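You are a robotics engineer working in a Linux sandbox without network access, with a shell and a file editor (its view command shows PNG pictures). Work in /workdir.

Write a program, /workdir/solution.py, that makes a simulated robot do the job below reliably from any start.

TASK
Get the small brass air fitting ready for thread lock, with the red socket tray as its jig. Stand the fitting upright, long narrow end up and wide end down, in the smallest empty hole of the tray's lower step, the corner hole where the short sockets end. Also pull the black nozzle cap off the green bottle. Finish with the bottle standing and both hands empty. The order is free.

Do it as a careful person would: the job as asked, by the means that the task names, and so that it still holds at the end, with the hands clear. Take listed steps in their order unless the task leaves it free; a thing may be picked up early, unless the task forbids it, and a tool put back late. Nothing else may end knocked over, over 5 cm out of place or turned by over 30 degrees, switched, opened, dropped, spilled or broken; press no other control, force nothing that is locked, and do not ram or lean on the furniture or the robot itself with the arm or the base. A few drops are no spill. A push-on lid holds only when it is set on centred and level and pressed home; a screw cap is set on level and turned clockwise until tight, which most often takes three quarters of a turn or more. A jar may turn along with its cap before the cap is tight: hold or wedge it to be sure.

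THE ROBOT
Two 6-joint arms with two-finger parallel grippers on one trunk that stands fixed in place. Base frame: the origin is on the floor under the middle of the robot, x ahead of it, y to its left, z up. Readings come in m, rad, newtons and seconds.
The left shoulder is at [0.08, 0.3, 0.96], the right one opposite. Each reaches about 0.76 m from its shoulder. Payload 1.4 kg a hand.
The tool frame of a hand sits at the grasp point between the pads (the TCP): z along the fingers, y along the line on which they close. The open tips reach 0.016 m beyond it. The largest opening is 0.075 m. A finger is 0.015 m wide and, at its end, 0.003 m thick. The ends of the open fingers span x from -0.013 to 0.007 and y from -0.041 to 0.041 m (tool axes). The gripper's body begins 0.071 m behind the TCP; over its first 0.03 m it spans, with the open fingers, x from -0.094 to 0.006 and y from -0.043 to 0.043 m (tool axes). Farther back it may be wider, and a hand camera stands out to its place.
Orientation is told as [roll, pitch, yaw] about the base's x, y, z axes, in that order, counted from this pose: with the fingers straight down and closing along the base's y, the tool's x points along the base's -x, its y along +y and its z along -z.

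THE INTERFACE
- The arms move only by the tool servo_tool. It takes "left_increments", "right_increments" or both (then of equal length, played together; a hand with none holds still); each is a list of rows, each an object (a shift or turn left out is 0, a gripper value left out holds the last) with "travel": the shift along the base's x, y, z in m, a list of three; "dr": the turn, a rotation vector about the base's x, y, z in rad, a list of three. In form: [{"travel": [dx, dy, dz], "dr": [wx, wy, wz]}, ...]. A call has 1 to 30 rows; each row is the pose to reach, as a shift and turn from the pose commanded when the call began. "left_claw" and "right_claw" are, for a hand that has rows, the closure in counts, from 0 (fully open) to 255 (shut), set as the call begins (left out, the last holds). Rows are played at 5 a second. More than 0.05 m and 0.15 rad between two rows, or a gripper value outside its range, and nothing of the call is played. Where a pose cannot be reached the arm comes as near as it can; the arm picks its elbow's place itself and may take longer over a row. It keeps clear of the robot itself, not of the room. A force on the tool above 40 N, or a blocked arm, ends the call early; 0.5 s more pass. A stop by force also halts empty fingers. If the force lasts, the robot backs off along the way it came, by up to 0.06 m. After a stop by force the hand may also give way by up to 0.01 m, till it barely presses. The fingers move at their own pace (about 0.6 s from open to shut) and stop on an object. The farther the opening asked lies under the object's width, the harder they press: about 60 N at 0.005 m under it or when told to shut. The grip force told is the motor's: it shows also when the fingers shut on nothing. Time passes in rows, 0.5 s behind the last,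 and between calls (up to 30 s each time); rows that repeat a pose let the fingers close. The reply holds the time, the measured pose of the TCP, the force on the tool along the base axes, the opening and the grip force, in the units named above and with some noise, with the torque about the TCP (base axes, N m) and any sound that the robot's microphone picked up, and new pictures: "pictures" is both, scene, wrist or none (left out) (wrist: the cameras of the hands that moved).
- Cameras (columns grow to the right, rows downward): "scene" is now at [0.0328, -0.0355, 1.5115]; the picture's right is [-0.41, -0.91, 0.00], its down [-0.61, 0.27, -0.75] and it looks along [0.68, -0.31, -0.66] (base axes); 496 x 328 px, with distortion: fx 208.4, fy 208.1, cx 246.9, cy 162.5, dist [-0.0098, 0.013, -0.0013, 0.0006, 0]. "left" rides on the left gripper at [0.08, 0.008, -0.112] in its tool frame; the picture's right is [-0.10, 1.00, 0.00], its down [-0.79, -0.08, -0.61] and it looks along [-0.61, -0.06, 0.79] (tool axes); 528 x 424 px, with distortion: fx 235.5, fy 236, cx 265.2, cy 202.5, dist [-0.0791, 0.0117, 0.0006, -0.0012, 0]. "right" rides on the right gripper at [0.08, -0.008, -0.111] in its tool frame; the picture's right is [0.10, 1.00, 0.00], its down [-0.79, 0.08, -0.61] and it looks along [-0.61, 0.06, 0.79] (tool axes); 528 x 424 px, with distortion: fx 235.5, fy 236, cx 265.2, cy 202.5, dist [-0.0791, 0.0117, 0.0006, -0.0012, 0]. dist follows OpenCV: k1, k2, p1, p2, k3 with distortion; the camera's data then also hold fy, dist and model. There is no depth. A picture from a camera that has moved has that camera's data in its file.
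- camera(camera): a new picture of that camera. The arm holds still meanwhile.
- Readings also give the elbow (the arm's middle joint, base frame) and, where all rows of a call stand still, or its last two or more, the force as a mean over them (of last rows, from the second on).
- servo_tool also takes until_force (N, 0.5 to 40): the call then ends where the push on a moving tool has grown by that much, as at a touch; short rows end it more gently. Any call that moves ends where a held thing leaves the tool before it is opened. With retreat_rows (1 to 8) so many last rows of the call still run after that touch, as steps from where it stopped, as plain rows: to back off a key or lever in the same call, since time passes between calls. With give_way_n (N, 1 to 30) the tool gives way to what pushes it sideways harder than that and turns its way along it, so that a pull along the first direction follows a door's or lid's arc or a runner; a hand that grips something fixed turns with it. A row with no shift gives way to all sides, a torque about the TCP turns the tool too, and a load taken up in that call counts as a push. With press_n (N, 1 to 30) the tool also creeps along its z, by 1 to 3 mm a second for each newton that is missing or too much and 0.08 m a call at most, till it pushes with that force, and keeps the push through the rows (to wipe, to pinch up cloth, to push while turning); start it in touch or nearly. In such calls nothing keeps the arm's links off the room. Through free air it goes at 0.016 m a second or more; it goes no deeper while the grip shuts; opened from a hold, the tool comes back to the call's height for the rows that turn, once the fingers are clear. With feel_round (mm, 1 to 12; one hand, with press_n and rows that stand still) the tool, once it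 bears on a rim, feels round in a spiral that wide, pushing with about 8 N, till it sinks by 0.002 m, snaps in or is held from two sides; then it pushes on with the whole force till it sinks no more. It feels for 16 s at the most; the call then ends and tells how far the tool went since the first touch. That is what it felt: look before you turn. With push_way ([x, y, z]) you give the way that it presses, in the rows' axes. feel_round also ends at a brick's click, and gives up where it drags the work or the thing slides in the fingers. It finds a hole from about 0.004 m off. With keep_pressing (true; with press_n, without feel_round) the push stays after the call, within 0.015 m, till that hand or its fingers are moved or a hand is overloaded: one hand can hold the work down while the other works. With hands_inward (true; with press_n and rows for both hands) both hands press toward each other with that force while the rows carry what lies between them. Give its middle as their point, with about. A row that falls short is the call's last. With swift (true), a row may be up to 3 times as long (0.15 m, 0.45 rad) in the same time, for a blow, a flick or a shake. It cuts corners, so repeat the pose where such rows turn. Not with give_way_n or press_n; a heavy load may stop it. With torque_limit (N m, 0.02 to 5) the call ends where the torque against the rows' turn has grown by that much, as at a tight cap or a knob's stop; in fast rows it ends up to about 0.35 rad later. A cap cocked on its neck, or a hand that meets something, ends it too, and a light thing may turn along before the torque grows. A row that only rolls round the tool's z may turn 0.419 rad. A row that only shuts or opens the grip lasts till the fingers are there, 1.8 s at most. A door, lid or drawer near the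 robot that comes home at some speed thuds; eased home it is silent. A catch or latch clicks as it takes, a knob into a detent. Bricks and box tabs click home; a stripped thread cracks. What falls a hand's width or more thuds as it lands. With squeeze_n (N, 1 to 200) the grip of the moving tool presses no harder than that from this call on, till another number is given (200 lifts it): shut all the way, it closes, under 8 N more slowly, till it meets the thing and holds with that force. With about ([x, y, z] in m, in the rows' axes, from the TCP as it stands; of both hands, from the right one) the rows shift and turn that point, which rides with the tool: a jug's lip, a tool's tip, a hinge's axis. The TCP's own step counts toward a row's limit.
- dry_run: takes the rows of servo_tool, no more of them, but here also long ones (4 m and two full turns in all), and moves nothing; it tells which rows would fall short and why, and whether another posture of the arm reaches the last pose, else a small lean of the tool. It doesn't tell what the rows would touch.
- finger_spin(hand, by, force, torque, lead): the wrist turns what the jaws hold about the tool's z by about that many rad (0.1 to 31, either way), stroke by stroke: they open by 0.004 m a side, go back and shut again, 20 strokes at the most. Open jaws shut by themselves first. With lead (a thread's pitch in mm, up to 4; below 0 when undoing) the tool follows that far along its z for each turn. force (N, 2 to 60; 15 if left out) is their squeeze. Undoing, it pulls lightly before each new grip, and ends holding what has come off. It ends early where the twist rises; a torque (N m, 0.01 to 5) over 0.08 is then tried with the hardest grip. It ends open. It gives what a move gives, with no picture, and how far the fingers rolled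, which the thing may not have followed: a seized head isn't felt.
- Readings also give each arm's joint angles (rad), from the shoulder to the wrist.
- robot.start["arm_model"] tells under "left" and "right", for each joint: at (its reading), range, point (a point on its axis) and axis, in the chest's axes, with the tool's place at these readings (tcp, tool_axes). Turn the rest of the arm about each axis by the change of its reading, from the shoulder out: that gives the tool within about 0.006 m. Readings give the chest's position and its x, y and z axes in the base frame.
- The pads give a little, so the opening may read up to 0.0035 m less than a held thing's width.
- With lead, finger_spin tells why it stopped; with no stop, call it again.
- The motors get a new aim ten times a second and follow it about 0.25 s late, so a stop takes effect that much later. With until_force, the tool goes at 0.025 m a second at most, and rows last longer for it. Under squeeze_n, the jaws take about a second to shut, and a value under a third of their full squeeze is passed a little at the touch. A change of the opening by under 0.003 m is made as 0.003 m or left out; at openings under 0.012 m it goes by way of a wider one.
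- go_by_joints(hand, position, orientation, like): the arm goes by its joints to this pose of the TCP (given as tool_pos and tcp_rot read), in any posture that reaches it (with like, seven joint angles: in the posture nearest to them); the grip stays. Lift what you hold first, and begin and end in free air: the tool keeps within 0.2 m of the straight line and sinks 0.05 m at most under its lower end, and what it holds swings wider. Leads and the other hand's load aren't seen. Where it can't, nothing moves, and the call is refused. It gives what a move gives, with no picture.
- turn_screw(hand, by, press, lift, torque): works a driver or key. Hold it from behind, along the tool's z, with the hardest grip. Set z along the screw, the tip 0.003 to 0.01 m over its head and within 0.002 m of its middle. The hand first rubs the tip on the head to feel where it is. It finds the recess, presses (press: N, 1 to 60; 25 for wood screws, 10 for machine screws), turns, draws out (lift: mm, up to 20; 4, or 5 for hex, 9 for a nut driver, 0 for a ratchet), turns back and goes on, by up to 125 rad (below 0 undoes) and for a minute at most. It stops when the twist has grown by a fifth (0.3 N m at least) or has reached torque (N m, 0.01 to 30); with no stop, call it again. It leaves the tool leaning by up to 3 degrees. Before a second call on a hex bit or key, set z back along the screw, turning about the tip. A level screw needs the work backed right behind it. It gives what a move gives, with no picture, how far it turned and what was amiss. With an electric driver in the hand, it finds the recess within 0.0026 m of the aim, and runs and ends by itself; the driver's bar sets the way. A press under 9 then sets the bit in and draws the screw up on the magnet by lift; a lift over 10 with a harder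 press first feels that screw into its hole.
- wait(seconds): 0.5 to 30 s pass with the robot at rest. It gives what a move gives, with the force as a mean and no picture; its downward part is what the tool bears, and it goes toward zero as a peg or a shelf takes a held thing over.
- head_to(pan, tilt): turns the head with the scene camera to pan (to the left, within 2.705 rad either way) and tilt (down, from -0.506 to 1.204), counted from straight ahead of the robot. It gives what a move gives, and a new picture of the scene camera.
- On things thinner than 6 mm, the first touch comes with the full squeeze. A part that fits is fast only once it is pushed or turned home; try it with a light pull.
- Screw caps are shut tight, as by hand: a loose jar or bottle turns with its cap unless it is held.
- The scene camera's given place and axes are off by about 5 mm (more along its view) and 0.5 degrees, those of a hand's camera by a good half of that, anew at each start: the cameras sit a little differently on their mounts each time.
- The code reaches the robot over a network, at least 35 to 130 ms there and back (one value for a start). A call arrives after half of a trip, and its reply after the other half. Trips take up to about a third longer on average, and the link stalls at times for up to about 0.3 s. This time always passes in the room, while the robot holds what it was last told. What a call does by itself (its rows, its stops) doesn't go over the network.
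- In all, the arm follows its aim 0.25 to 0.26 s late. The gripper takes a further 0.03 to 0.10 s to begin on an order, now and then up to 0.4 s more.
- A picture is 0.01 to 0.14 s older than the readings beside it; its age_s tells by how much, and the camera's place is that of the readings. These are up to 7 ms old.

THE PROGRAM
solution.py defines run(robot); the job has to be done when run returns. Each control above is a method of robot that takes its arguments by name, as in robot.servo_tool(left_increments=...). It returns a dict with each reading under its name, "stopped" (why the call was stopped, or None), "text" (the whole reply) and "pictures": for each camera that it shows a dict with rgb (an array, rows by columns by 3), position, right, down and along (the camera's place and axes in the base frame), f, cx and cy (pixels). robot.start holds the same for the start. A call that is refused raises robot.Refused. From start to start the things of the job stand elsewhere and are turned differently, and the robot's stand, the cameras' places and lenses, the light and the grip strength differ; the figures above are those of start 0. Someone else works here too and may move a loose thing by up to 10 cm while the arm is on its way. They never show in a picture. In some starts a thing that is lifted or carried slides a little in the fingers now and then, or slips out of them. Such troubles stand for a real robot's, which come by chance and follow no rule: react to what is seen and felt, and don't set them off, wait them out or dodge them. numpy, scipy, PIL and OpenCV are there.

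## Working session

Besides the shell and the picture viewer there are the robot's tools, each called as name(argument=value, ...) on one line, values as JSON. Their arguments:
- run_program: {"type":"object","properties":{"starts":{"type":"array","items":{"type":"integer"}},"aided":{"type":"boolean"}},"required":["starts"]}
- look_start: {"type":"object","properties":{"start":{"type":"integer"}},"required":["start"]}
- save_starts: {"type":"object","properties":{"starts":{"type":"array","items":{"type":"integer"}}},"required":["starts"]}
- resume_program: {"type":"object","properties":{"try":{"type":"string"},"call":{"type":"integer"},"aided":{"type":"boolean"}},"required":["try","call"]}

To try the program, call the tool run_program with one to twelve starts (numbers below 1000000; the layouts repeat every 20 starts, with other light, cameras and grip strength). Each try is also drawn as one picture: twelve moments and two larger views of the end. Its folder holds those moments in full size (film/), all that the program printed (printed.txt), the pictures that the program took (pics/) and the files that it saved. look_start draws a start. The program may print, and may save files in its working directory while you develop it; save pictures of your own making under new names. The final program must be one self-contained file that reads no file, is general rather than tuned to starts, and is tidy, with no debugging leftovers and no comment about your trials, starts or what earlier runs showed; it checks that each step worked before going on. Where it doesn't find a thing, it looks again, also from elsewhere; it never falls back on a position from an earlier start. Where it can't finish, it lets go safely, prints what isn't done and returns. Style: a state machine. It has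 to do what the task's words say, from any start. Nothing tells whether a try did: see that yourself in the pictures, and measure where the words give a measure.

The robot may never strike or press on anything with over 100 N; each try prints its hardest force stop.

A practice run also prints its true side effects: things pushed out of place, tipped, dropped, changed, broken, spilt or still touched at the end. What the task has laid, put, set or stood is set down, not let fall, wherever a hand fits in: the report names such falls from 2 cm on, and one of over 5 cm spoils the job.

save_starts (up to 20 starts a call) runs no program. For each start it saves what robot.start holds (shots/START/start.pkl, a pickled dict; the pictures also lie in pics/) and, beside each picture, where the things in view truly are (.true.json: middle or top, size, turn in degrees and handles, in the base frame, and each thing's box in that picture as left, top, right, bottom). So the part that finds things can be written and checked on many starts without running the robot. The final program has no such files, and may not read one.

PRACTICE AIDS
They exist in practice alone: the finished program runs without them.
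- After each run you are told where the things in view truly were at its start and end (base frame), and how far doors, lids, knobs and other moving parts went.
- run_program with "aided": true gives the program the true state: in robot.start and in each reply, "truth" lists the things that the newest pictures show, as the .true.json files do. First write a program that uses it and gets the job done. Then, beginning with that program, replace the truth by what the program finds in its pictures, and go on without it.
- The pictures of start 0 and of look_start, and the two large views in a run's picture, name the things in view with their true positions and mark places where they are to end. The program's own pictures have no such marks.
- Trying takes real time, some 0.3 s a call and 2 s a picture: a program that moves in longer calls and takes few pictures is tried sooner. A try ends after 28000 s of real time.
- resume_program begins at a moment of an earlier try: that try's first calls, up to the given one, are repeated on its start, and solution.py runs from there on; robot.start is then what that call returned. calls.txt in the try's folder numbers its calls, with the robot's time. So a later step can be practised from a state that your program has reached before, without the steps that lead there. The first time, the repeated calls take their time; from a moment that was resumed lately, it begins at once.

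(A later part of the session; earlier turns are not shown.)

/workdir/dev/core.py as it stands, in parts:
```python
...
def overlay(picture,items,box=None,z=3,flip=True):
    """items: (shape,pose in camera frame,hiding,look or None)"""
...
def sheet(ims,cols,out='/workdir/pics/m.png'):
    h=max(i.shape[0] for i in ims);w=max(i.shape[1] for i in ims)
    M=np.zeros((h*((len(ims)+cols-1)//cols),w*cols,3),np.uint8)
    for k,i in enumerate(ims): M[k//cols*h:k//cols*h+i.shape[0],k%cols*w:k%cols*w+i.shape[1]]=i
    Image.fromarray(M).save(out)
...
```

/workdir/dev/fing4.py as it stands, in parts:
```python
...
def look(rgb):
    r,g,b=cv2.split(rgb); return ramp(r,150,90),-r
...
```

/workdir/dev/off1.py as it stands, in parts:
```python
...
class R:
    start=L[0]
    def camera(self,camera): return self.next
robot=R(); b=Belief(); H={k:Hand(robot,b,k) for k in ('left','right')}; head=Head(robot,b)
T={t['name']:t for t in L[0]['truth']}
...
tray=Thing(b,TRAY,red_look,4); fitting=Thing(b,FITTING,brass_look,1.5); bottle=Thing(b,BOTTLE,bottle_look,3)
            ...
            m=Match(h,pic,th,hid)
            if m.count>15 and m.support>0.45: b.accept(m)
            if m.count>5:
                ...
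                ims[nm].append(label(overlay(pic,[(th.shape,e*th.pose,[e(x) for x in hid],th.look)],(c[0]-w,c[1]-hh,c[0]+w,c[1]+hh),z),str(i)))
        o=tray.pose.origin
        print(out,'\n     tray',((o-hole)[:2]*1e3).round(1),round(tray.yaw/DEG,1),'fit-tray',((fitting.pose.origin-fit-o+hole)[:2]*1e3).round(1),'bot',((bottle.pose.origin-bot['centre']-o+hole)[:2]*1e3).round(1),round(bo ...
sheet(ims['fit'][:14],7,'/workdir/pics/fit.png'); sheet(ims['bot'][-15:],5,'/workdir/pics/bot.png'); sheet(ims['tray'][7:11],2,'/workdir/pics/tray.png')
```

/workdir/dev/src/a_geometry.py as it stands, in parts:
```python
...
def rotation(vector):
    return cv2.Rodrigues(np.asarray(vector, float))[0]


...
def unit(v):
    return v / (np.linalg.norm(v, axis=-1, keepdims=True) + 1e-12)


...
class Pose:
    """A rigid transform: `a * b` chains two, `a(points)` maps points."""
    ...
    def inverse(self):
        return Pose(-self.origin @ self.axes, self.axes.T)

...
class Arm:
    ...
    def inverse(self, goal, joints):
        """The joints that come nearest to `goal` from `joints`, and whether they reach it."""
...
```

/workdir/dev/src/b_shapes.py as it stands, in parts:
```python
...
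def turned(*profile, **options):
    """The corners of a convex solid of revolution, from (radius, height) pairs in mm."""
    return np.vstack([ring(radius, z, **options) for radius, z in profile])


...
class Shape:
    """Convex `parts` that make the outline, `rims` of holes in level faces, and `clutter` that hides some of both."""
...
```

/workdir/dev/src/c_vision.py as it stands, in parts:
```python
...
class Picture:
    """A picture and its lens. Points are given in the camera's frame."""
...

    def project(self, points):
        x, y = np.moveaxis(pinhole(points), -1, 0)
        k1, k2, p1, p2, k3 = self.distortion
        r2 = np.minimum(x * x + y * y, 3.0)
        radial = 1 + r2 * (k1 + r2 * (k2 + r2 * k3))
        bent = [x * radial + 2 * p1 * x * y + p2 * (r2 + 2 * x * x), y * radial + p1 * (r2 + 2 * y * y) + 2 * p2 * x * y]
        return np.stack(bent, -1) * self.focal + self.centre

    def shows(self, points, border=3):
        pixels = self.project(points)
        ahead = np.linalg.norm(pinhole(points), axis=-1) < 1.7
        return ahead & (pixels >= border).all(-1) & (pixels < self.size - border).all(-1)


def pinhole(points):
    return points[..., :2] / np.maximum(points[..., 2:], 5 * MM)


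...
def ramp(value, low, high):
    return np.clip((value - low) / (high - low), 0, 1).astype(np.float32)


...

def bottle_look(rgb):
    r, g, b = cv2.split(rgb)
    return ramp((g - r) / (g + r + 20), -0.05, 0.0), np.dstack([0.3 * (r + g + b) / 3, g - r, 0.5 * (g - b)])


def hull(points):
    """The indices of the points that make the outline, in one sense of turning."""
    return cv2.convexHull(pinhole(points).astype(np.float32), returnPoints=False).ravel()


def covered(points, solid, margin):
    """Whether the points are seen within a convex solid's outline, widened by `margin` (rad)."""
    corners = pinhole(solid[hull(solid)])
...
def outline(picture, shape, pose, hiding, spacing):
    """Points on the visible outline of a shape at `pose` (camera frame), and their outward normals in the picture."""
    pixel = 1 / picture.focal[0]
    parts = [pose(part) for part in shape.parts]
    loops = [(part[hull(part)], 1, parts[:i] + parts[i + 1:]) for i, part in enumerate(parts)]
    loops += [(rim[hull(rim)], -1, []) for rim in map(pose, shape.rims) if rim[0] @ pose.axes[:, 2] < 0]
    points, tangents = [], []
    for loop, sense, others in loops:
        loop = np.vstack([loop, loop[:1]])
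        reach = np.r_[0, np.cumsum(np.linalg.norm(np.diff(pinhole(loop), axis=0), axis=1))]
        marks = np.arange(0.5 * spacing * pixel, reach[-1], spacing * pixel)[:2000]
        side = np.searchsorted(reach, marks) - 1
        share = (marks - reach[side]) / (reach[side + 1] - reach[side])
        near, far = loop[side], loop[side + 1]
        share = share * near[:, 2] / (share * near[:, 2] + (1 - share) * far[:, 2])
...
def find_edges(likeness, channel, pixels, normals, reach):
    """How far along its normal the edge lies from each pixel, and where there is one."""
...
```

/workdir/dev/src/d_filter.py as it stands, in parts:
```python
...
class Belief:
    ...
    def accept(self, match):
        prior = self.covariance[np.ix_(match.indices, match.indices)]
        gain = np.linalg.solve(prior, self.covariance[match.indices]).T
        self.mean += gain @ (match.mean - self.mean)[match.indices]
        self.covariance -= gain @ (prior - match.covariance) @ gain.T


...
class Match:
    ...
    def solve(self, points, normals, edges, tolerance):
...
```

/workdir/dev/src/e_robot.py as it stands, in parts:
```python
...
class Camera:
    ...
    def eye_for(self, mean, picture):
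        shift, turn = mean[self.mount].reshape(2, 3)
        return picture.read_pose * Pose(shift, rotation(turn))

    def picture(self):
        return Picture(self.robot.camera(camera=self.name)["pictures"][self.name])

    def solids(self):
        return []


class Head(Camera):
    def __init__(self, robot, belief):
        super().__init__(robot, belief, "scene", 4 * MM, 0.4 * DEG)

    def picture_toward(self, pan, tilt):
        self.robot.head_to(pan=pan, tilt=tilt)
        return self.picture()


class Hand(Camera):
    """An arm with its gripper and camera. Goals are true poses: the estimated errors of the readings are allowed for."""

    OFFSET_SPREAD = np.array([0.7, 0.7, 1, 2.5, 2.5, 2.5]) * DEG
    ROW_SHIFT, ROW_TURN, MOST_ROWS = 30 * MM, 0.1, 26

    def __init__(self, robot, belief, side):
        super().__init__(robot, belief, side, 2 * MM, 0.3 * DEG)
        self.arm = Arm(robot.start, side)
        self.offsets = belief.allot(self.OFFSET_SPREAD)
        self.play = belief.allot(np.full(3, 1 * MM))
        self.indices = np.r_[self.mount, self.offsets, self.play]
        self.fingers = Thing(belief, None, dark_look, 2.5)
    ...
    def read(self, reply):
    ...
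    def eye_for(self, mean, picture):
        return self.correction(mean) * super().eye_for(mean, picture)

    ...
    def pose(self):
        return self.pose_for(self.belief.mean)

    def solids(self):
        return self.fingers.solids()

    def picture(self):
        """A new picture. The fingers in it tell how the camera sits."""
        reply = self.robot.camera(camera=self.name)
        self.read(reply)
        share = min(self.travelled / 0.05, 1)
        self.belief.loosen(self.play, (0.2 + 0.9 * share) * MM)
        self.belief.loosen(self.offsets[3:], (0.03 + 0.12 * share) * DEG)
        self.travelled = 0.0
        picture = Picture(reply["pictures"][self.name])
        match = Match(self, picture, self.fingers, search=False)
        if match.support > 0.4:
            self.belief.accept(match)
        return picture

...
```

View /workdir/pics/bot.png

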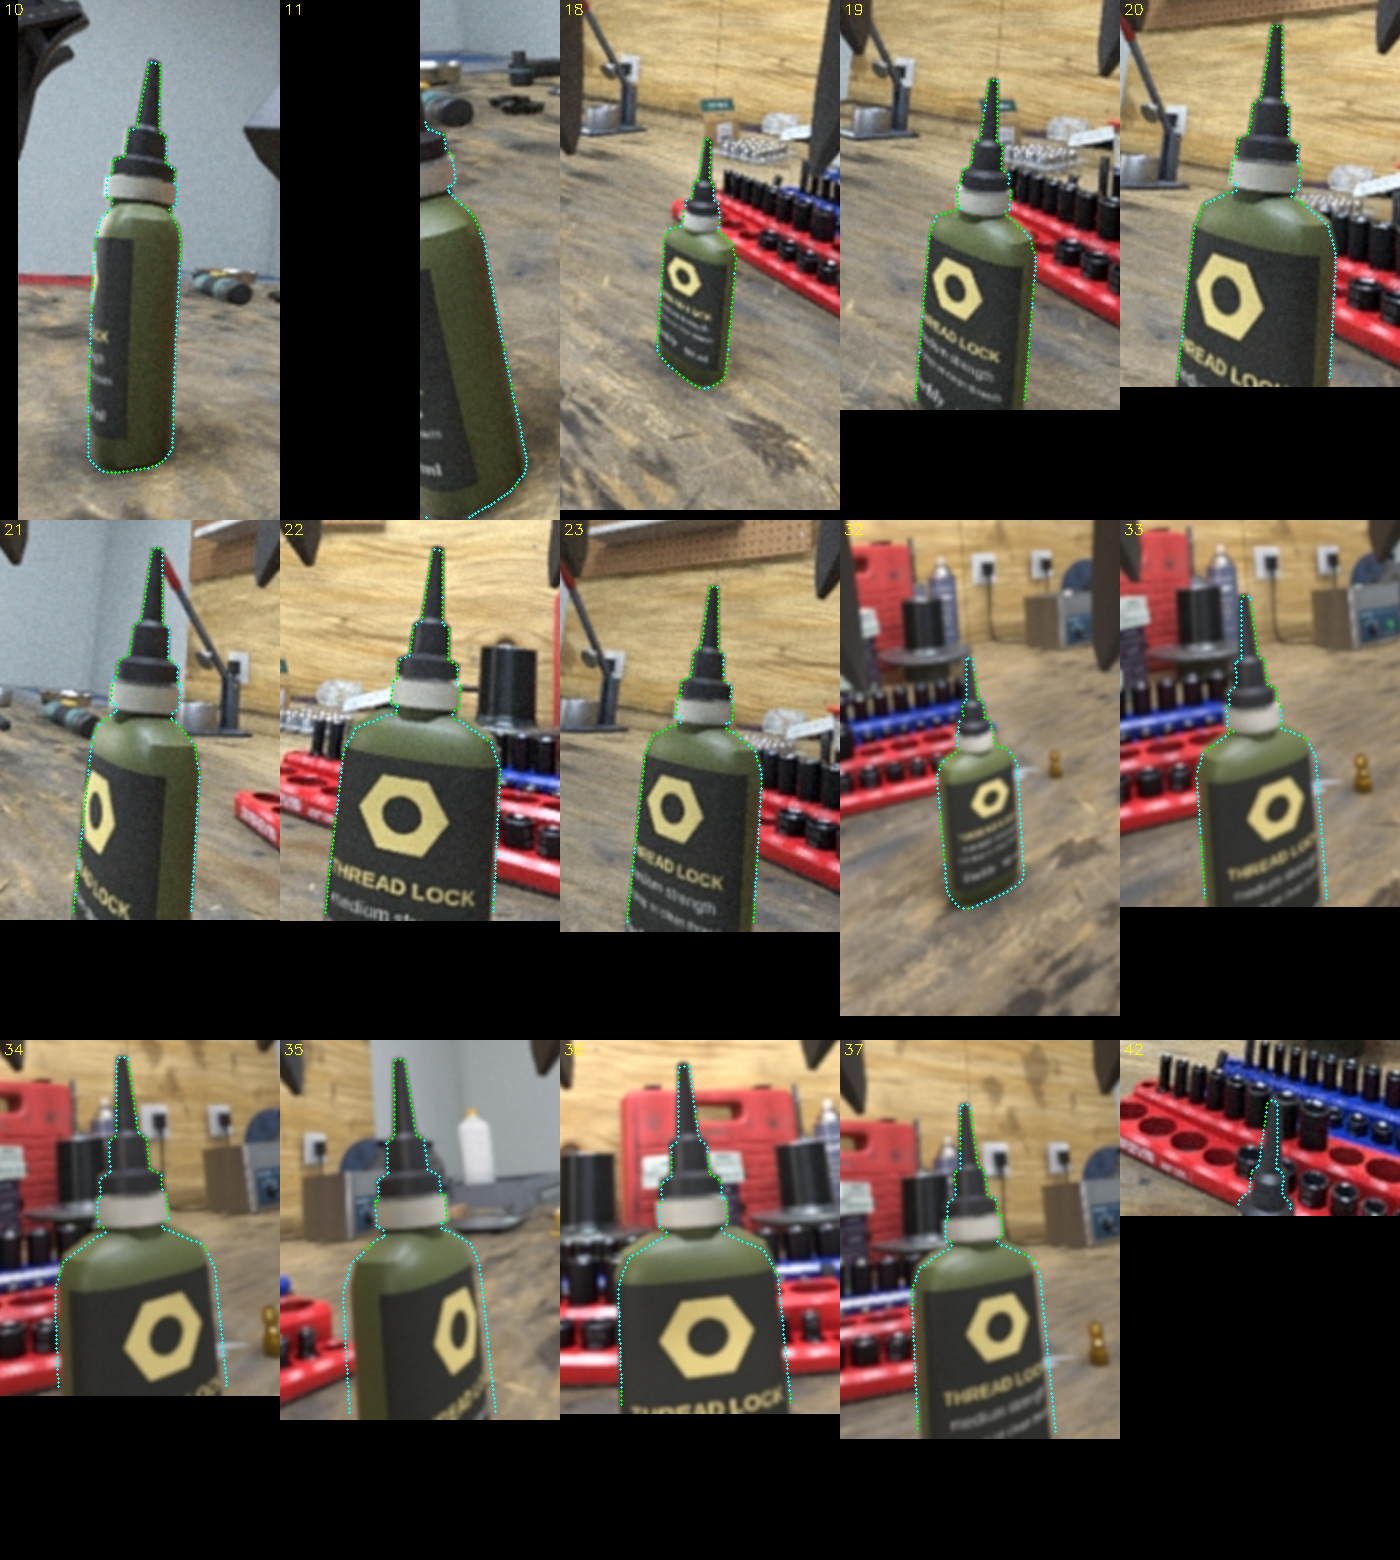

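View /workdir/pics/fit.png

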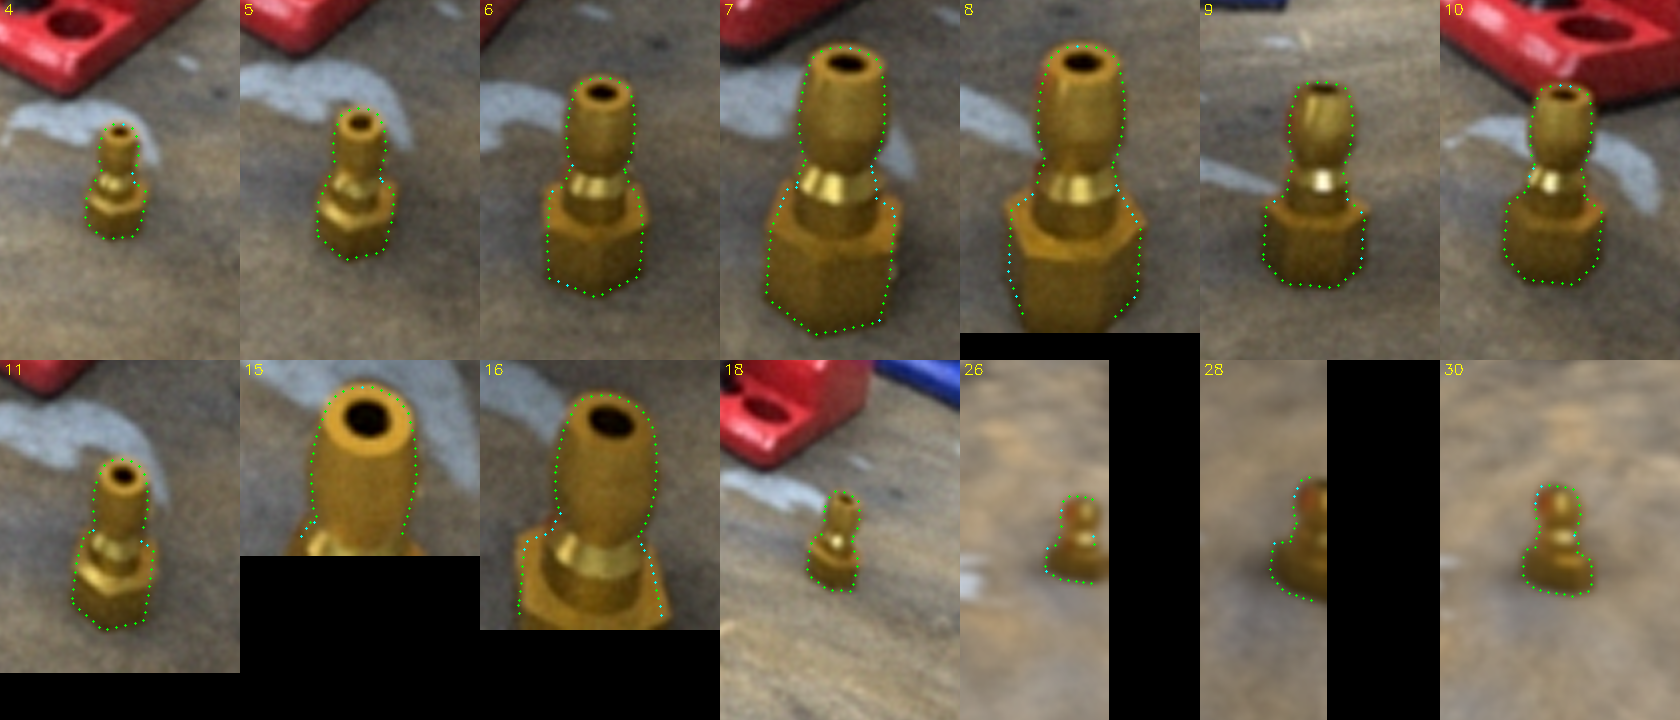

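```bash
cd /workdir/dev; python3 - <<'E'
s=open('src/e_robot.py').read()
s=s.replace('''        reply = self.robot.camera(camera=self.name)
        self.read(reply)
''','''        reply = self.robot.servo_tool(**{f"{self.name}_increments": [{"travel": [0, 0, 0]}]}, pictures="wrist")
        self.read(reply)
''')
open('src/e_robot.py','w').write(s)
s=open('off1.py').read()
s=s.replace("    def camera(self,camera): return self.next","    def servo_tool(self,**k): return self.next")
open('off1.py','w').write(s)
E
python3 - <<'E'
from core import *
R=[]
for s in range(20):
    st=pickle.load(open(f'../shots/{s}/start.pkl','rb'))
    row=[]
    for side in ('left','right'):
        im=st['pictures'][side]['rgb'].astype(float)
        c=np.median(im[330:420,220:310].reshape(-1,3),0); m=im[330:420,220:310].reshape(-1,3).mean(0)
        row+= [m[1],m[0]/m[1],m[2]/m[1]]
    im=st['pictures']['scene']['rgb'].astype(float).reshape(-1,3).mean(0)
    R.append(row+[im[1],im[0]/im[1],im[2]/im[1]])
print(np.array(R).round(2))
E
```

```text
[[ 53.07   0.93   1.11  57.01   0.95   1.1  105.31   1.04   0.92]
 [ 54.75   0.94   1.06  64.82   0.98   1.01 134.65   1.03   0.92]
 [ 69.93   1.07   0.94  57.27   0.99   1.02  95.18   1.1    0.86]
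 [ 52.23   0.98   1.06  57.78   0.93   1.1  114.17   1.08   0.89]
 [ 55.75   1.     1.03  63.34   0.98   1.06 119.22   1.12   0.86]
 [ 58.7    0.95   1.04  50.23   1.02   1.01  95.57   1.12   0.81]
 [ 40.67   0.92   1.14  45.96   0.91   1.13 103.93   1.04   0.93]
 [ 56.54   0.99   1.01  60.14   0.98   1.01 113.44   1.18   0.83]
 [ 55.48   0.92   1.08  50.48   0.92   1.11 102.1    1.12   0.84]
 [ 51.14   0.99   1.04  55.93   0.98   1.05  97.08   1.11   0.85]
 [ 63.49   0.95   1.11  51.04   0.96   1.1   92.82   1.06   0.92]
 [ 67.28   0.97   1.1   63.25   0.9    1.15 116.57   1.08   0.89]
 [ 47.57   0.93   1.1   42.41   0.98   1.03  86.19   1.06   0.93]
 [ 44.66   0.98   1.    40.8    0.93   1.06 109.67   1.1    0.83]
 [ 60.78   0.98   1.01  48.88   0.97   1.01 100.44   1.08   0.87]
 [ 52.86   0.93   1.13  62.43   0.92   1.13  96.66   1.07   0.89]
 [ 51.23   0.95   1.07  56.21   0.93   1.08  89.14   1.09   0.91]
 [ 45.37   0.91   1.07  47.98   0.91   1.07  93.58   1.09   0.86]
 [ 45.87   0.96   1.08  49.79   0.94   1.09  98.27   1.1    0.87]
 [ 59.25   0.96   1.06  58.78   0.9    1.09 124.79   1.05   0.86]]
```

```bash
cd /workdir/dev; python3 - <<'E'
s=open('src/c_vision.py').read()
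s=s.replace('''    def project(self, points):
''','''    def balanced(self, tint, region=np.s_[:]):
        """Takes the colour cast out, given the tint that a region has on average."""
        mean = self.rgb[region].mean((0, 1)) + 1
        self.rgb *= np.float32(tint * mean[1] / mean)
        return self

    def project(self, points):
''',1)
old=s[s.index('def bottle_look'):s.index('def hull')]
new='''def bottle_look(rgb):
    """Dark green or black."""
    r, g, _ = cv2.split(rgb)
    return ramp(r, 150, 100) * ramp((r - g) / (r + g + 20), 0.06, 0.0), -r


def greenness(rgb):
    r, g, b = cv2.split(rgb)
    return ramp((g - r) / (g + r + 20), -0.04, 0.0) * ramp((g - b) / (g + 20), 0.12, 0.25)


'''
s=s.replace(old,new); open('src/c_vision.py','w').write(s)
s=open('src/e_robot.py').read()
s=s.replace('''    def picture(self):
        return Picture(self.robot.camera(camera=self.name)["pictures"][self.name])

''','')
s=s.replace('''class Head(Camera):
''','''class Head(Camera):
    ROOM_TINT = np.array([1.09, 1, 0.87])

''')
s=s.replace('''        self.robot.head_to(pan=pan, tilt=tilt)
        return self.picture()
''','''        self.robot.head_to(pan=pan, tilt=tilt)
        return Picture(self.robot.camera(camera=self.name)["pictures"][self.name]).balanced(self.ROOM_TINT)
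''')
s=s.replace('''Picture(reply["pictures"][self.name])
''','''Picture(reply["pictures"][self.name]).balanced(self.GRIPPER_TINT, self.GRIPPER_IN_PICTURE)
''')
s=s.replace('''    ROW_SHIFT, ROW_TURN''','''    GRIPPER_TINT, GRIPPER_IN_PICTURE = np.array([0.96, 1, 1.07]), np.s_[330:, 220:310]
    ROW_SHIFT, ROW_TURN''',1)
open('src/e_robot.py','w').write(s)
s=open('off1.py').read()
s=s.replace("ims={","DATA=[]\nims={").replace("        o=tray.pose.origin\n","        o=tray.pose.origin; DATA.append((k,pic,h.eye_for(b.mean,pic).inverse(),h.solids(),fitting.pose,bottle.pose,Pose(np.r_[(bot['centre']+o-hole)[:2],0.9],rotation(bot['yaw']*DEG*UP))))\n")
s+="\npickle.dump(DATA,open(f'off_{run}.pkl','wb'))\n"
open('off1.py','w').write(s)
E
python3 off1.py 006_start3 | grep -o "bot n.*\|bot \[.*off" | tail -32 | paste - - ; python3 off1.py 003_start10 | cut -c1-170
```

```text
bot [-1.   2.6] -4.1 off	bot n64 s0.65 u2.5 b-0.26 
bot [-1.1  1.7] -4.0 off	bot n94 s0.74 u2.5 b-0.00 
bot [-1.   1.8] -4.5 off	bot n81 s0.57 u1.1 b0.36 
bot [-0.9  1.9] -4.7 off	bot n77 s0.54 u1.0 b0.07 
bot [-1.   1.9] -4.6 off	bot n75 s0.52 u1.4 b0.42 
bot [-0.8  2.2] -4.7 off	bot n86 s0.64 u1.2 b0.10 
bot [-0.8  2.3] -4.9 off	bot [-0.8  2.2] -4.8 off
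bot [-1.1  1.9] -4.7 off	bot [-1.2  1.8] -4.7 off
bot [-1.3  1.7] -4.7 off	bot [-1.3  1.7] -4.6 off
bot [-1.4  1.7] -4.6 off	bot n63 s0.62 u0.4 b-0.76 
bot [-1.4  1.6] -4.5 off	bot n52 s0.43 u1.7 b-0.72 
bot [-1.5  1.5] -4.5 off	bot n38 s0.28 u0.6 b0.21 
bot [-1.5  1.5] -4.5 off	bot n54 s0.38 u2.0 b-0.57 
bot [-1.5  1.5] -4.5 off	bot n55 s0.39 u1.5 b0.26 
bot [-1.6  1.5] -4.4 off	bot n48 s0.36 u1.5 b-0.71 
bot [-1.6  1.5] -4.4 off	bot [-1.6  1.5] -4.5 off
4 right | tray n156 s0.90 u2.8 b0.40 | fit n52 s0.98 u1.4 b0.19 | bot n72 s0.57 u1.3 b0.41 
     tray [-7.5 -1. ] -15.9 fit-tray [-2.9  0.8] bot [3.1 5.7] 6.1 off [-0.6  0.7 -0.1  4.2 -0.4  1. ] play [ 0.8 -0.2  0.4] mount [ 0.1  0.8  0.9 -1.6  2.3  3.2] 0.4s
5 right | tray n175 s0.87 u1.1 b0.38 | fit n70 s0.97 u0.4 b0.39 | bot n7 s0.17 u0.8 b0.39 
     tray [-9.1 -1.2] -15.9 fit-tray [-2.5  0.8] bot [3.5 5.8] 5.6 off [-0.6  0.6 -0.   4.4 -0.6  0.8] play [ 1.7 -0.4  0.7] mount [ 0.1  0.6  0.9 -2.9  2.6  3.3] 0.3s
6 right | tray n149 s0.72 u1.9 b0.44 | fit n91 s0.91 u1.4 b0.69 
     tray [-9.7 -1.5] -15.8 fit-tray [-2.5  0.6] bot [3.1 5.8] 5.5 off [-0.7  0.6 -0.2  4.8 -0.6  0.7] play [ 2.9 -0.5 -1.2] mount [ 0.2  0.4  0.9 -4.7  2.8  3.7] 0.2s
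7 right | tray n134 s0.60 u1.2 b0.35 | fit n109 s0.80 u1.3 b0.85 
     tray [-9.8 -1.7] -15.8 fit-tray [-2.5  0.5] bot [2.9 5.9] 5.5 off [-0.8  0.6 -0.2  5.  -0.7  0.5] play [ 3.8  0.3 -2.4] mount [ 0.1  0.3  0.9 -5.6  3.4  3.6] 0.2s
8 right | tray n164 s0.63 u1.3 b0.37 | fit n117 s0.76 u0.4 b1.03 
     tray [-10.2  -1.8] -15.8 fit-tray [-2.4  0.5] bot [2.9 5.9] 5.5 off [-0.8  0.5 -0.2  4.9 -0.7  0.5] play [ 4.   0.5 -1.2] mount [ 0.   0.2  0.9 -5.8  3.8  3.5] 0.2s
9 right | tray n139 s0.72 u0.9 b0.45 | fit n142 s0.88 u1.4 b1.04 | bot n66 s0.67 u0.8 b0.28 
     tray [-10.4  -1.6] -15.8 fit-tray [-2.4  0.5] bot [3.1 5.5] 5.8 off [-0.7  0.5 -0.1  4.9 -0.6  0.6] play [ 3.6  1.3 -0.8] mount [ 0.1  0.2  0.9 -5.5  3.5  3.4] 0.3s
10 right | tray n177 s0.74 u0.7 b0.57 | fit n134 s0.85 u1.3 b1.12 
     tray [-10.9  -1.8] -15.8 fit-tray [-2.4  0.6] bot [3.2 5.6] 5.7 off [-0.7  0.4 -0.   4.9 -0.5  0.6] play [ 3.8  0.5 -1.1] mount [ 0.   0.1  1.  -6.1  4.1  3.4] 0.2s
11 right | tray n129 s0.64 u1.8 b0.23 | fit n82 s0.90 u0.6 b0.60 | bot n9 s0.26 u0.3 b0.16 
     tray [-11.7  -2. ] -15.8 fit-tray [-2.4  0.6] bot [3.1 5.6] 5.8 off [-0.8  0.2  0.2  5.  -0.7  0.6] play [ 2.8  1.4 -1.8] mount [ 0.   0.1  1.  -6.1  4.2  3.4] 0.3s
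12 right | tray n177 s0.86 u1.4 b0.41 | fit n72 s1.00 u0.4 b0.36 | bot n43 s0.51 u0.5 b0.42 
     tray [-11.7  -2.1] -15.8 fit-tray [-2.3  0.6] bot [3.1 5.5] 5.3 off [-0.8  0.2  0.2  5.  -0.6  0.7] play [ 2.7  0.1 -1.5] mount [-0.   0.1  1.  -6.2  4.3  3.5] 0.3s
13 right | tray n243 s0.95 u0.9 b0.22 | fit n27 s1.00 u1.4 b0.51 | bot n13 s0.33 u1.2 b0.42 
     tray [-12.5  -2.4] -15.8 fit-tray [-2.2  0.6] bot [3.1 5.5] 5.2 off [-0.8  0.1  0.3  4.9 -0.6  0.7] play [ 2.5 -0.3 -1.1] mount [-0.1  0.2  0.9 -6.2  4.7  3.6] 0.3s
14 right | tray n330 s0.91 u1.6 b0.12 
     tray [-12.3  -2.3] -15.8 fit-tray [-2.2  0.6] bot [3.  5.4] 5.2 off [-0.8  0.1  0.2  4.9 -0.7  0.6] play [ 3.2 -0.3 -2.6] mount [-0.1  0.1  0.9 -6.3  4.8  3.7] 0.2s
15 right | tray n340 s0.90 u0.6 b0.10 
     tray [-12.3  -2.3] -15.8 fit-tray [-2.2  0.6] bot [3.  5.4] 5.2 off [-0.8  0.1  0.2  4.9 -0.7  0.5] play [ 3.4  0.1 -2.6] mount [-0.1  0.2  0.9 -6.2  4.9  3.7] 0.2s
16 right | tray n269 s0.90 u0.6 b0.17 
     tray [-12.3  -2.3] -15.8 fit-tray [-2.2  0.6] bot [3.  5.4] 5.2 off [-0.8  0.1  0.2  5.  -0.8  0.5] play [ 3.1  0.2 -2.7] mount [-0.1  0.2  0.9 -6.2  4.9  3.7] 0.2s
17 right | tray n271 s0.94 u1.5 b-0.04 
     tray [-12.4  -2.3] -15.8 fit-tray [-2.2  0.6] bot [3.  5.5] 5.2 off [-0.8  0.1  0.3  5.  -0.9  0.6] play [ 4.6 -0.4 -2.3] mount [ 0.   0.2  0.9 -6.   4.3  3.9] 0.2s
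18 right | tray n266 s0.91 u2.5 b0.13 
     tray [-12.6  -2.4] -15.8 fit-tray [-2.2  0.6] bot [3.1 5.5] 5.2 off [-0.8  0.   0.3  5.2 -1.   0.5] play [ 4.6  1.7 -3.2] mount [ 0.   0.2  1.  -5.9  4.3  3.9] 0.2s
19 right | tray n202 s0.79 u1.6 b0.20 | bot n48 s0.66 u0.6 b0.14 
     tray [-12.3  -2.3] -15.8 fit-tray [-2.2  0.6] bot [2.9 5.4] 5.3 off [-0.8  0.1  0.3  5.1 -0.9  0.4] play [ 3.9  1.  -2.7] mount [ 0.   0.3  1.  -5.1  4.   3.9] 0.2s
20 right | tray n165 s0.77 u2.5 b0.39 | fit n121 s0.88 u1.7 b1.07 | bot n90 s0.69 u1.5 b0.42 
     tray [-12.6  -2.3] -15.8 fit-tray [-2.   0.6] bot [2.9 5.1] 5.5 off [-0.8  0.   0.3  5.1 -0.5  0.6] play [ 4.  -0.8 -3. ] mount [ 0.   0.3  1.  -5.1  4.2  3.9] 0.3s
21 right | tray n201 s0.75 u1.1 b0.37 | fit n79 s0.71 u1.2 b0.80 
     tray [-12.5  -2.4] -15.8 fit-tray [-2.   0.6] bot [2.9 5.1] 5.4 off [-0.8  0.1  0.2  5.1 -0.7  0.5] play [ 4.  -0.5 -3. ] mount [ 0.   0.3  1.  -5.   4.1  4. ] 0.2s
22 right | tray n221 s0.88 u1.4 b0.41 | fit n69 s0.82 u1.8 b0.72 
     tray [-12.6  -2.5] -15.8 fit-tray [-1.9  0.7] bot [2.9 5.1] 5.4 off [-0.8  0.1  0.2  5.2 -0.8  0.5] play [ 4.4  0.3 -1.7] mount [ 0.   0.3  1.  -4.9  4.2  4. ] 0.2s
23 right | tray n157 s0.62 u2.0 b0.36 | fit n134 s0.80 u1.6 b0.89 
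     tray [-13.   -2.7] -15.8 fit-tray [-1.9  0.7] bot [2.9 5.1] 5.4 off [-0.9 -0.   0.3  5.1 -0.9  0.4] play [ 3.7  1.8 -3.3] mount [-0.   0.3  1.  -4.9  4.6  3.9] 0.2s
```

View /workdir/pics/tray.png

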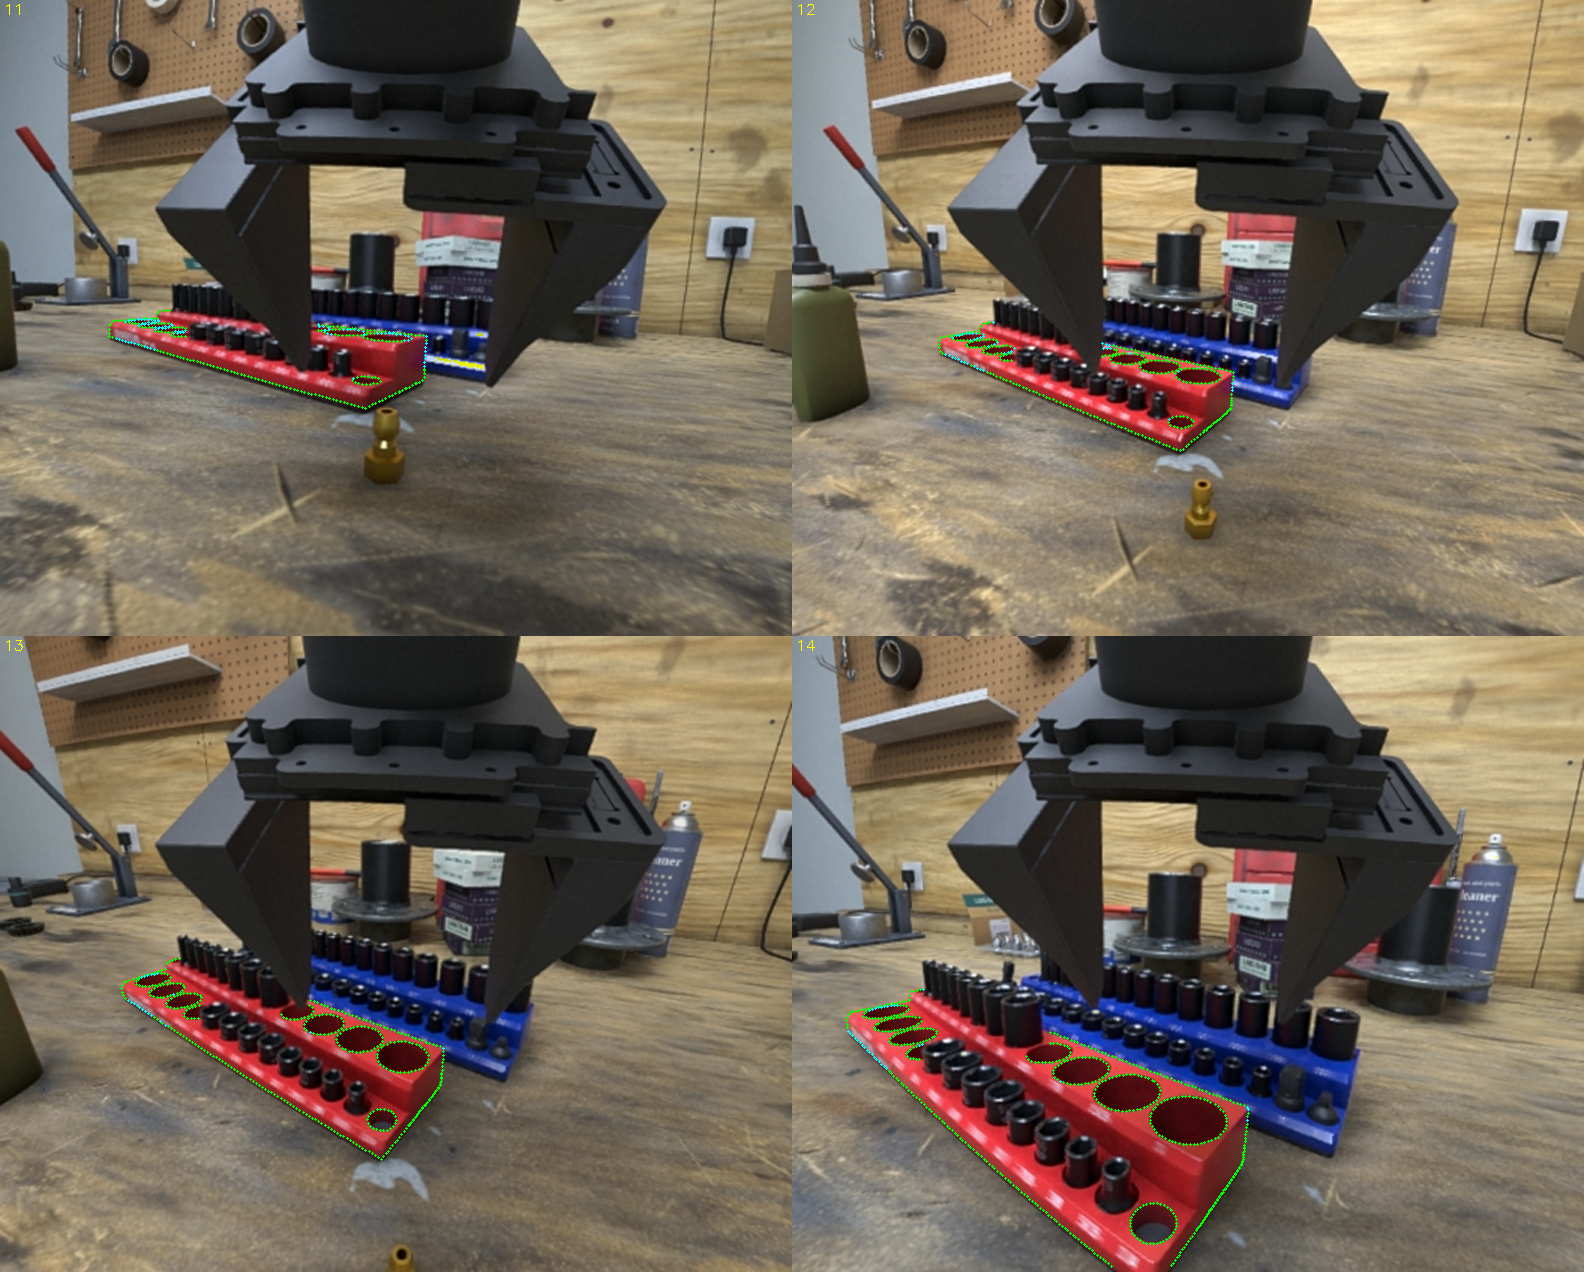

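```bash
cd /workdir/dev; python3 - <<'E'
s=open('src/c_vision.py').read()
s=s.replace('''    loops += [(rim[hull(rim)], -1, []) for rim in map(pose, shape.rims) if rim[0] @ pose.axes[:, 2] < 0]
''','''    for rim in map(pose, shape.rims):
        width = np.linalg.norm(rim[0] - rim[len(rim) // 2])
        if -width * (rim[0] @ pose.axes[:, 2]) / (rim[0] @ rim[0]) > 4.5 * pixel:
            loops.append((rim[hull(rim)], -1, []))
''')
open('src/c_vision.py','w').write(s)
s=open('off1.py').read()
s=s.replace("if m.count>15 and m.support>0.45: b.accept(m)","if m.count>15 and m.support>0.45 and (nm=='tray' or len(sys.argv)<3): b.accept(m)")
s=s.replace("fitting.pose,bottle.pose,","Pose(np.r_[(fit+o-hole)[:2],0.9],rotation(T['brass air fitting']['yaw']*DEG*UP)),tray.pose,").replace("h.eye_for(b.mean,pic).inverse(),h.solids()","h.eye_for(b.mean,pic).inverse(),h.solids(),hole")
open('off1.py','w').write(s)
E
python3 off1.py 006_start3 x | grep tray.\\[ | tail -1;  python3 off1.py 003_start10 x | grep tray.\\[ | tail -1
cat > shapefit.py <<'E'
from core import *
import sys
what=sys.argv[1]
def sdist(pic,parts,pin):
    d=[]
    for part in parts:
        c=pinhole(part[hull(part)]); a=unit(np.roll(c,-1,0)-c); o=pin[:,None]-c
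        d.append((o[...,0]*a[:,1]-o[...,1]*a[:,0]).max(1))
    return np.min(d,0)*pic.focal[0]
def undist(pic,px):
    K=np.array([[pic.focal[0],0,pic.centre[0]],[0,pic.focal[1],pic.centre[1]],[0,0,1]])
    return cv2.undistortPointsIter(px[:,None].astype(float),K,np.array(pic.distortion),None,None,(3,30,1e-9))[:,0]
def slabe(e,*profile):
    angle = np.linspace(0, 2 * np.pi, 28, endpoint=False)
    x, y = (np.sign(v) * np.abs(v) ** e for v in (np.cos(angle), np.sin(angle)))
    return np.vstack([np.c_[a * x, b * y, np.full(len(angle), z)] for a, b, z in profile]) * MM
if what=='fit':
    z0=np.array([7.5,8.3,4.5,13,3.5,15.3,4.5,17.5,4.9,21,4.6,24.5,3.9,27.]); look=brass_look; col=5
    def shape(z): return Shape([turned((z[0],0),(z[0],z[1]),corners=6),turned((z[2],8),(z[2],z[3]),(z[4],z[5]+.2)),turned((z[4],z[5]-.2),(z[6],z[7]),(z[8],z[9]),(z[10],z[11]),(z[12],z[13]))])
    sz=np.array([1,1,.5,.5,.5,.5,.5,.3,.5,.3,.5,.3,.5,1])
else:
    z0=np.array([.55,27.5,14.5,88,24,13.5,96,12,10,102,12.3,106,114,11,121,7.2,123,6.8,134,4,136,2.1,164,25,12]); look=bottle_look; col=7
    def shape(z): return Shape([slabe(z[0],(z[23],z[24],0),(z[1],z[2],4),(z[1],z[2],z[3]),(z[4],z[5],z[6]),(z[7],z[8],z[9])),turned((z[13],z[12]),(z[13],z[14]),(z[15],z[16])),turned((z[15],z[14]),(z[17],z[18]),(z[19],z[20])),turned((z[19],z[18]),(z[19],z[20]),(z[21],z[22]))],clutter=[turned((13.5,105),(13.5,114))])
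    sz=np.r_[.2,np.full(24,2.)]
D=[]
for ri,run in enumerate(sys.argv[2:]):
    d=pickle.load(open(f'off_{run}.pkl','rb')); last=d[-1]
    for e in d:
        k,pic,eye,hid,hole,fp,tp,bp=e
        rel=last[6].inverse()*last[col]   # thing in the final tray frame
        rel=Pose(rotation(15*DEG*UP)@(last[col].origin-last[6].origin),rotation(15*DEG*UP)@last[col].axes)
        pose=eye*tp*rel
        if pic.shows(pose(shape(z0).middle),-30) and np.linalg.norm(pose.origin)<(0.22 if what=='fit' else 0.36): D.append((pic,pose,[eye(x) for x in hid],2*ri+(k=='left'),ri))
print(len(D)); nr=len(sys.argv[2:])
z=z0.copy(); S=np.zeros((len(D),2)); B=np.full(2*nr,0.2); Y=np.zeros(nr)
def posed(i,S,Y):
    p=D[i][1]; return Pose(p.origin+np.r_[S[i],0]*MM,p.axes@rotation(Y[D[i][4]]*DEG*UP))
for it,reach in enumerate((7,5,3,2.5,2,2)):
    E=[]
    for i,(pic,pose,hid,c,ri) in enumerate(D):
        P,N=outline(pic,shape(z),posed(i,S,Y),hid,1.5); px=pic.project(P)
        if len(P)<5: E.append(np.zeros((0,2))); continue
        off,ok=find_edges(*look(pic.rgb),px,N,reach); E.append(undist(pic,(px+N*off[:,None])[ok]) if ok.any() else np.zeros((0,2)))
    def unpack(x): return x[:len(z)],x[len(z):len(z)+S.size].reshape(-1,2),x[-3*nr:-nr],x[-nr:]
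    def res(x):
        zz,SS,BB,YY=unpack(x); sh=shape(zz)
        return np.concatenate([sdist(D[i][0],map(posed(i,SS,YY),sh.parts),E[i])-BB[D[i][3]] for i in range(len(D)) if len(E[i])]+[(zz-z0)/sz*.5,SS.ravel()/1.0*.5,(BB-.2)/.3*.5,YY/10*.5])
    x=np.r_[z,S.ravel(),B,Y]
    for _ in range(2):
        r=res(x);J=np.array([(res(x+1e-2*e)-r)/1e-2 for e in np.eye(len(x))]).T; w=1/(1+(r/(reach/4))**2); w[-len(x):]=1
        x=x-np.linalg.solve(J.T@(J*w[:,None]),J.T@(w*r))
    z,S,B,Y=unpack(x); print(z.round(2),B.round(2),Y.round(1),'mad',np.median(abs(r)).round(3))
print(S.round(1).T)
ims=[]
for i,(pic,pose,hid,c,ri) in enumerate(D):
    p=posed(i,S,Y); c=pic.project(p(shape(z).middle)); w,hh,zm={'fit':(30,45,4),'bot':(70,130,2)}[what]
    ims.append(overlay(pic,[(shape(z),p,hid,look)],(c[0]-w,c[1]-hh,c[0]+w,c[1]+hh),zm))
sheet(ims[:14] if what=='fit' else ims[-12:],7 if what=='fit' else 6,f'/workdir/pics/{what}.png')
E
python3 shapefit.py fit 003_start10 006_start3; python3 shapefit.py bot 003_start10 006_start3
```

```text
     tray [ 6.8 -0.2] -14.8 fit-tray [ 1.2 -7.8] bot [3.2 5.2] 5.7 off [-0.2 -0.  -0.2 -0.4 -0.3  0.2] play [-1.9  2.4  2.4] mount [ 1.9  0.6 -2.3 -0.2  5.  -3.2] 0.3s
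     tray [-13.5  -1. ] -15.6 fit-tray [21.5 -7. ] bot [23.5  6. ] 5.7 off [-0.7  0.   0.3  5.4 -0.9  0.5] play [ 3.7  2.1 -2.2] mount [ 0.1  0.3  0.9 -5.7  4.1  4. ] 0.2s
23
[ 8.37  9.66  5.19 14.25  3.73 16.6   5.15 18.88  5.6  22.36  5.16 24.53  4.12 28.33] [-0.36  0.2  -0.58  0.2 ] [ 1.1 -2.1] mad 0.34
[ 8.45  9.57  5.26 14.29  3.75 16.65  5.19 18.91  5.6  22.17  5.39 23.92  4.11 28.36] [-0.4  0.2 -0.6  0.2] [ 0.6 -1.8] mad 0.216
[ 8.47  9.51  5.28 14.23  3.75 16.59  5.18 18.85  5.58 21.75  5.44 23.76  4.1  28.37] [-0.39  0.2  -0.58  0.2 ] [ 0.4 -2. ] mad 0.193
[ 8.48  9.49  5.27 14.23  3.72 16.55  5.16 18.78  5.55 21.41  5.47 23.67  4.1  28.36] [-0.38  0.2  -0.57  0.2 ] [ 0.3 -1.9] mad 0.187
[ 8.49  9.49  5.27 14.29  3.71 16.46  5.14 18.72  5.54 21.23  5.48 23.66  4.1  28.37] [-0.37  0.2  -0.55  0.2 ] [ 0.3 -1.9] mad 0.184
[ 8.49  9.48  5.27 14.29  3.69 16.39  5.15 18.75  5.54 21.18  5.48 23.66  4.1  28.36] [-0.38  0.2  -0.54  0.2 ] [ 0.2 -1.8] mad 0.181
[[-0.   0.1  0.5  0.4  1.  -0.7 -0.1 -0.1 -0.   0.4 -0.1 -0.6 -0.1  0.  -0.4  0.2 -0.8 -3.9  0.8 -0.1  0.   0.1 -0.2]
 [-1.8 -1.9 -1.8 -1.8 -1.6 -1.4 -0.9 -1.2 -1.4 -1.7 -1.9 -1.8 -1.5 -1.3 -0.9 -1.2 -0.8 -0.7 -1.2 -1.4  0.  -1.2 -1.2]]
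14
[  0.66  27.58  14.11  88.5   26.25  12.54  95.58  12.55  10.65 102.76  12.3  106.   113.96  11.64 120.92   7.86 122.14   7.08 134.42   4.8  134.82   2.28 164.23  23.08
  13.24] [ 0.2   0.2  -0.28 -0.32] [0.  0.3] mad 0.653
[  0.67  27.6   14.09  89.32  25.48  12.4   96.99  12.65   9.89 103.77  12.3  106.   114.    11.51 121.3    7.96 122.68   6.82 134.79   4.76 135.76   2.25 164.74  25.13
  13.79] [ 0.2   0.2  -0.16 -0.25] [ 0. -0.] mad 0.44
[  0.67  27.32  13.98  89.63  24.93  12.51  97.69  13.79   9.2  103.52  12.3  106.   114.    11.13 121.79   7.72 123.41   6.5  135.14   4.43 136.55   2.01 165.15  25.73
  13.64] [0.2  0.2  0.21 0.1 ] [0. 0.] mad 0.354
[  0.67  27.19  13.99  89.93  24.85  12.42  97.89  14.61   8.75 103.25  12.3  106.   114.    11.01 121.9    7.6  123.8    6.43 135.18   4.23 137.34   1.92 165.45  26.51
  13.76] [0.2  0.2  0.34 0.23] [ 0. -0.] mad 0.328
[  0.66  27.09  14.    90.08  24.95  12.36  97.75  14.77   8.56 103.27  12.3  106.   114.    10.99 121.91   7.53 123.97   6.43 135.2    4.15 137.74   1.91 165.58  27.01
  13.83] [0.2  0.2  0.37 0.26] [0. 0.] mad 0.32
[  0.65  26.95  14.    90.22  24.98  12.26  97.62  14.81   8.49 103.2   12.3  106.   114.    10.98 121.82   7.53 123.96   6.42 135.11   4.13 137.85   1.9  165.57  27.46
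  13.89] [0.2  0.2  0.37 0.28] [0.  0.1] mad 0.312
[[ 5.3  4.8  4.3  3.4  1.4  2.1  2.2  1.8  2.2  2.   1.5  0.1  0.9  0.9]
 [ 0.6 -0.7  2.7  0.1 -0.3  0.2 -0.5  1.2  0.2 -1.4 -1.1 -1.   0.6 -1.1]]
```

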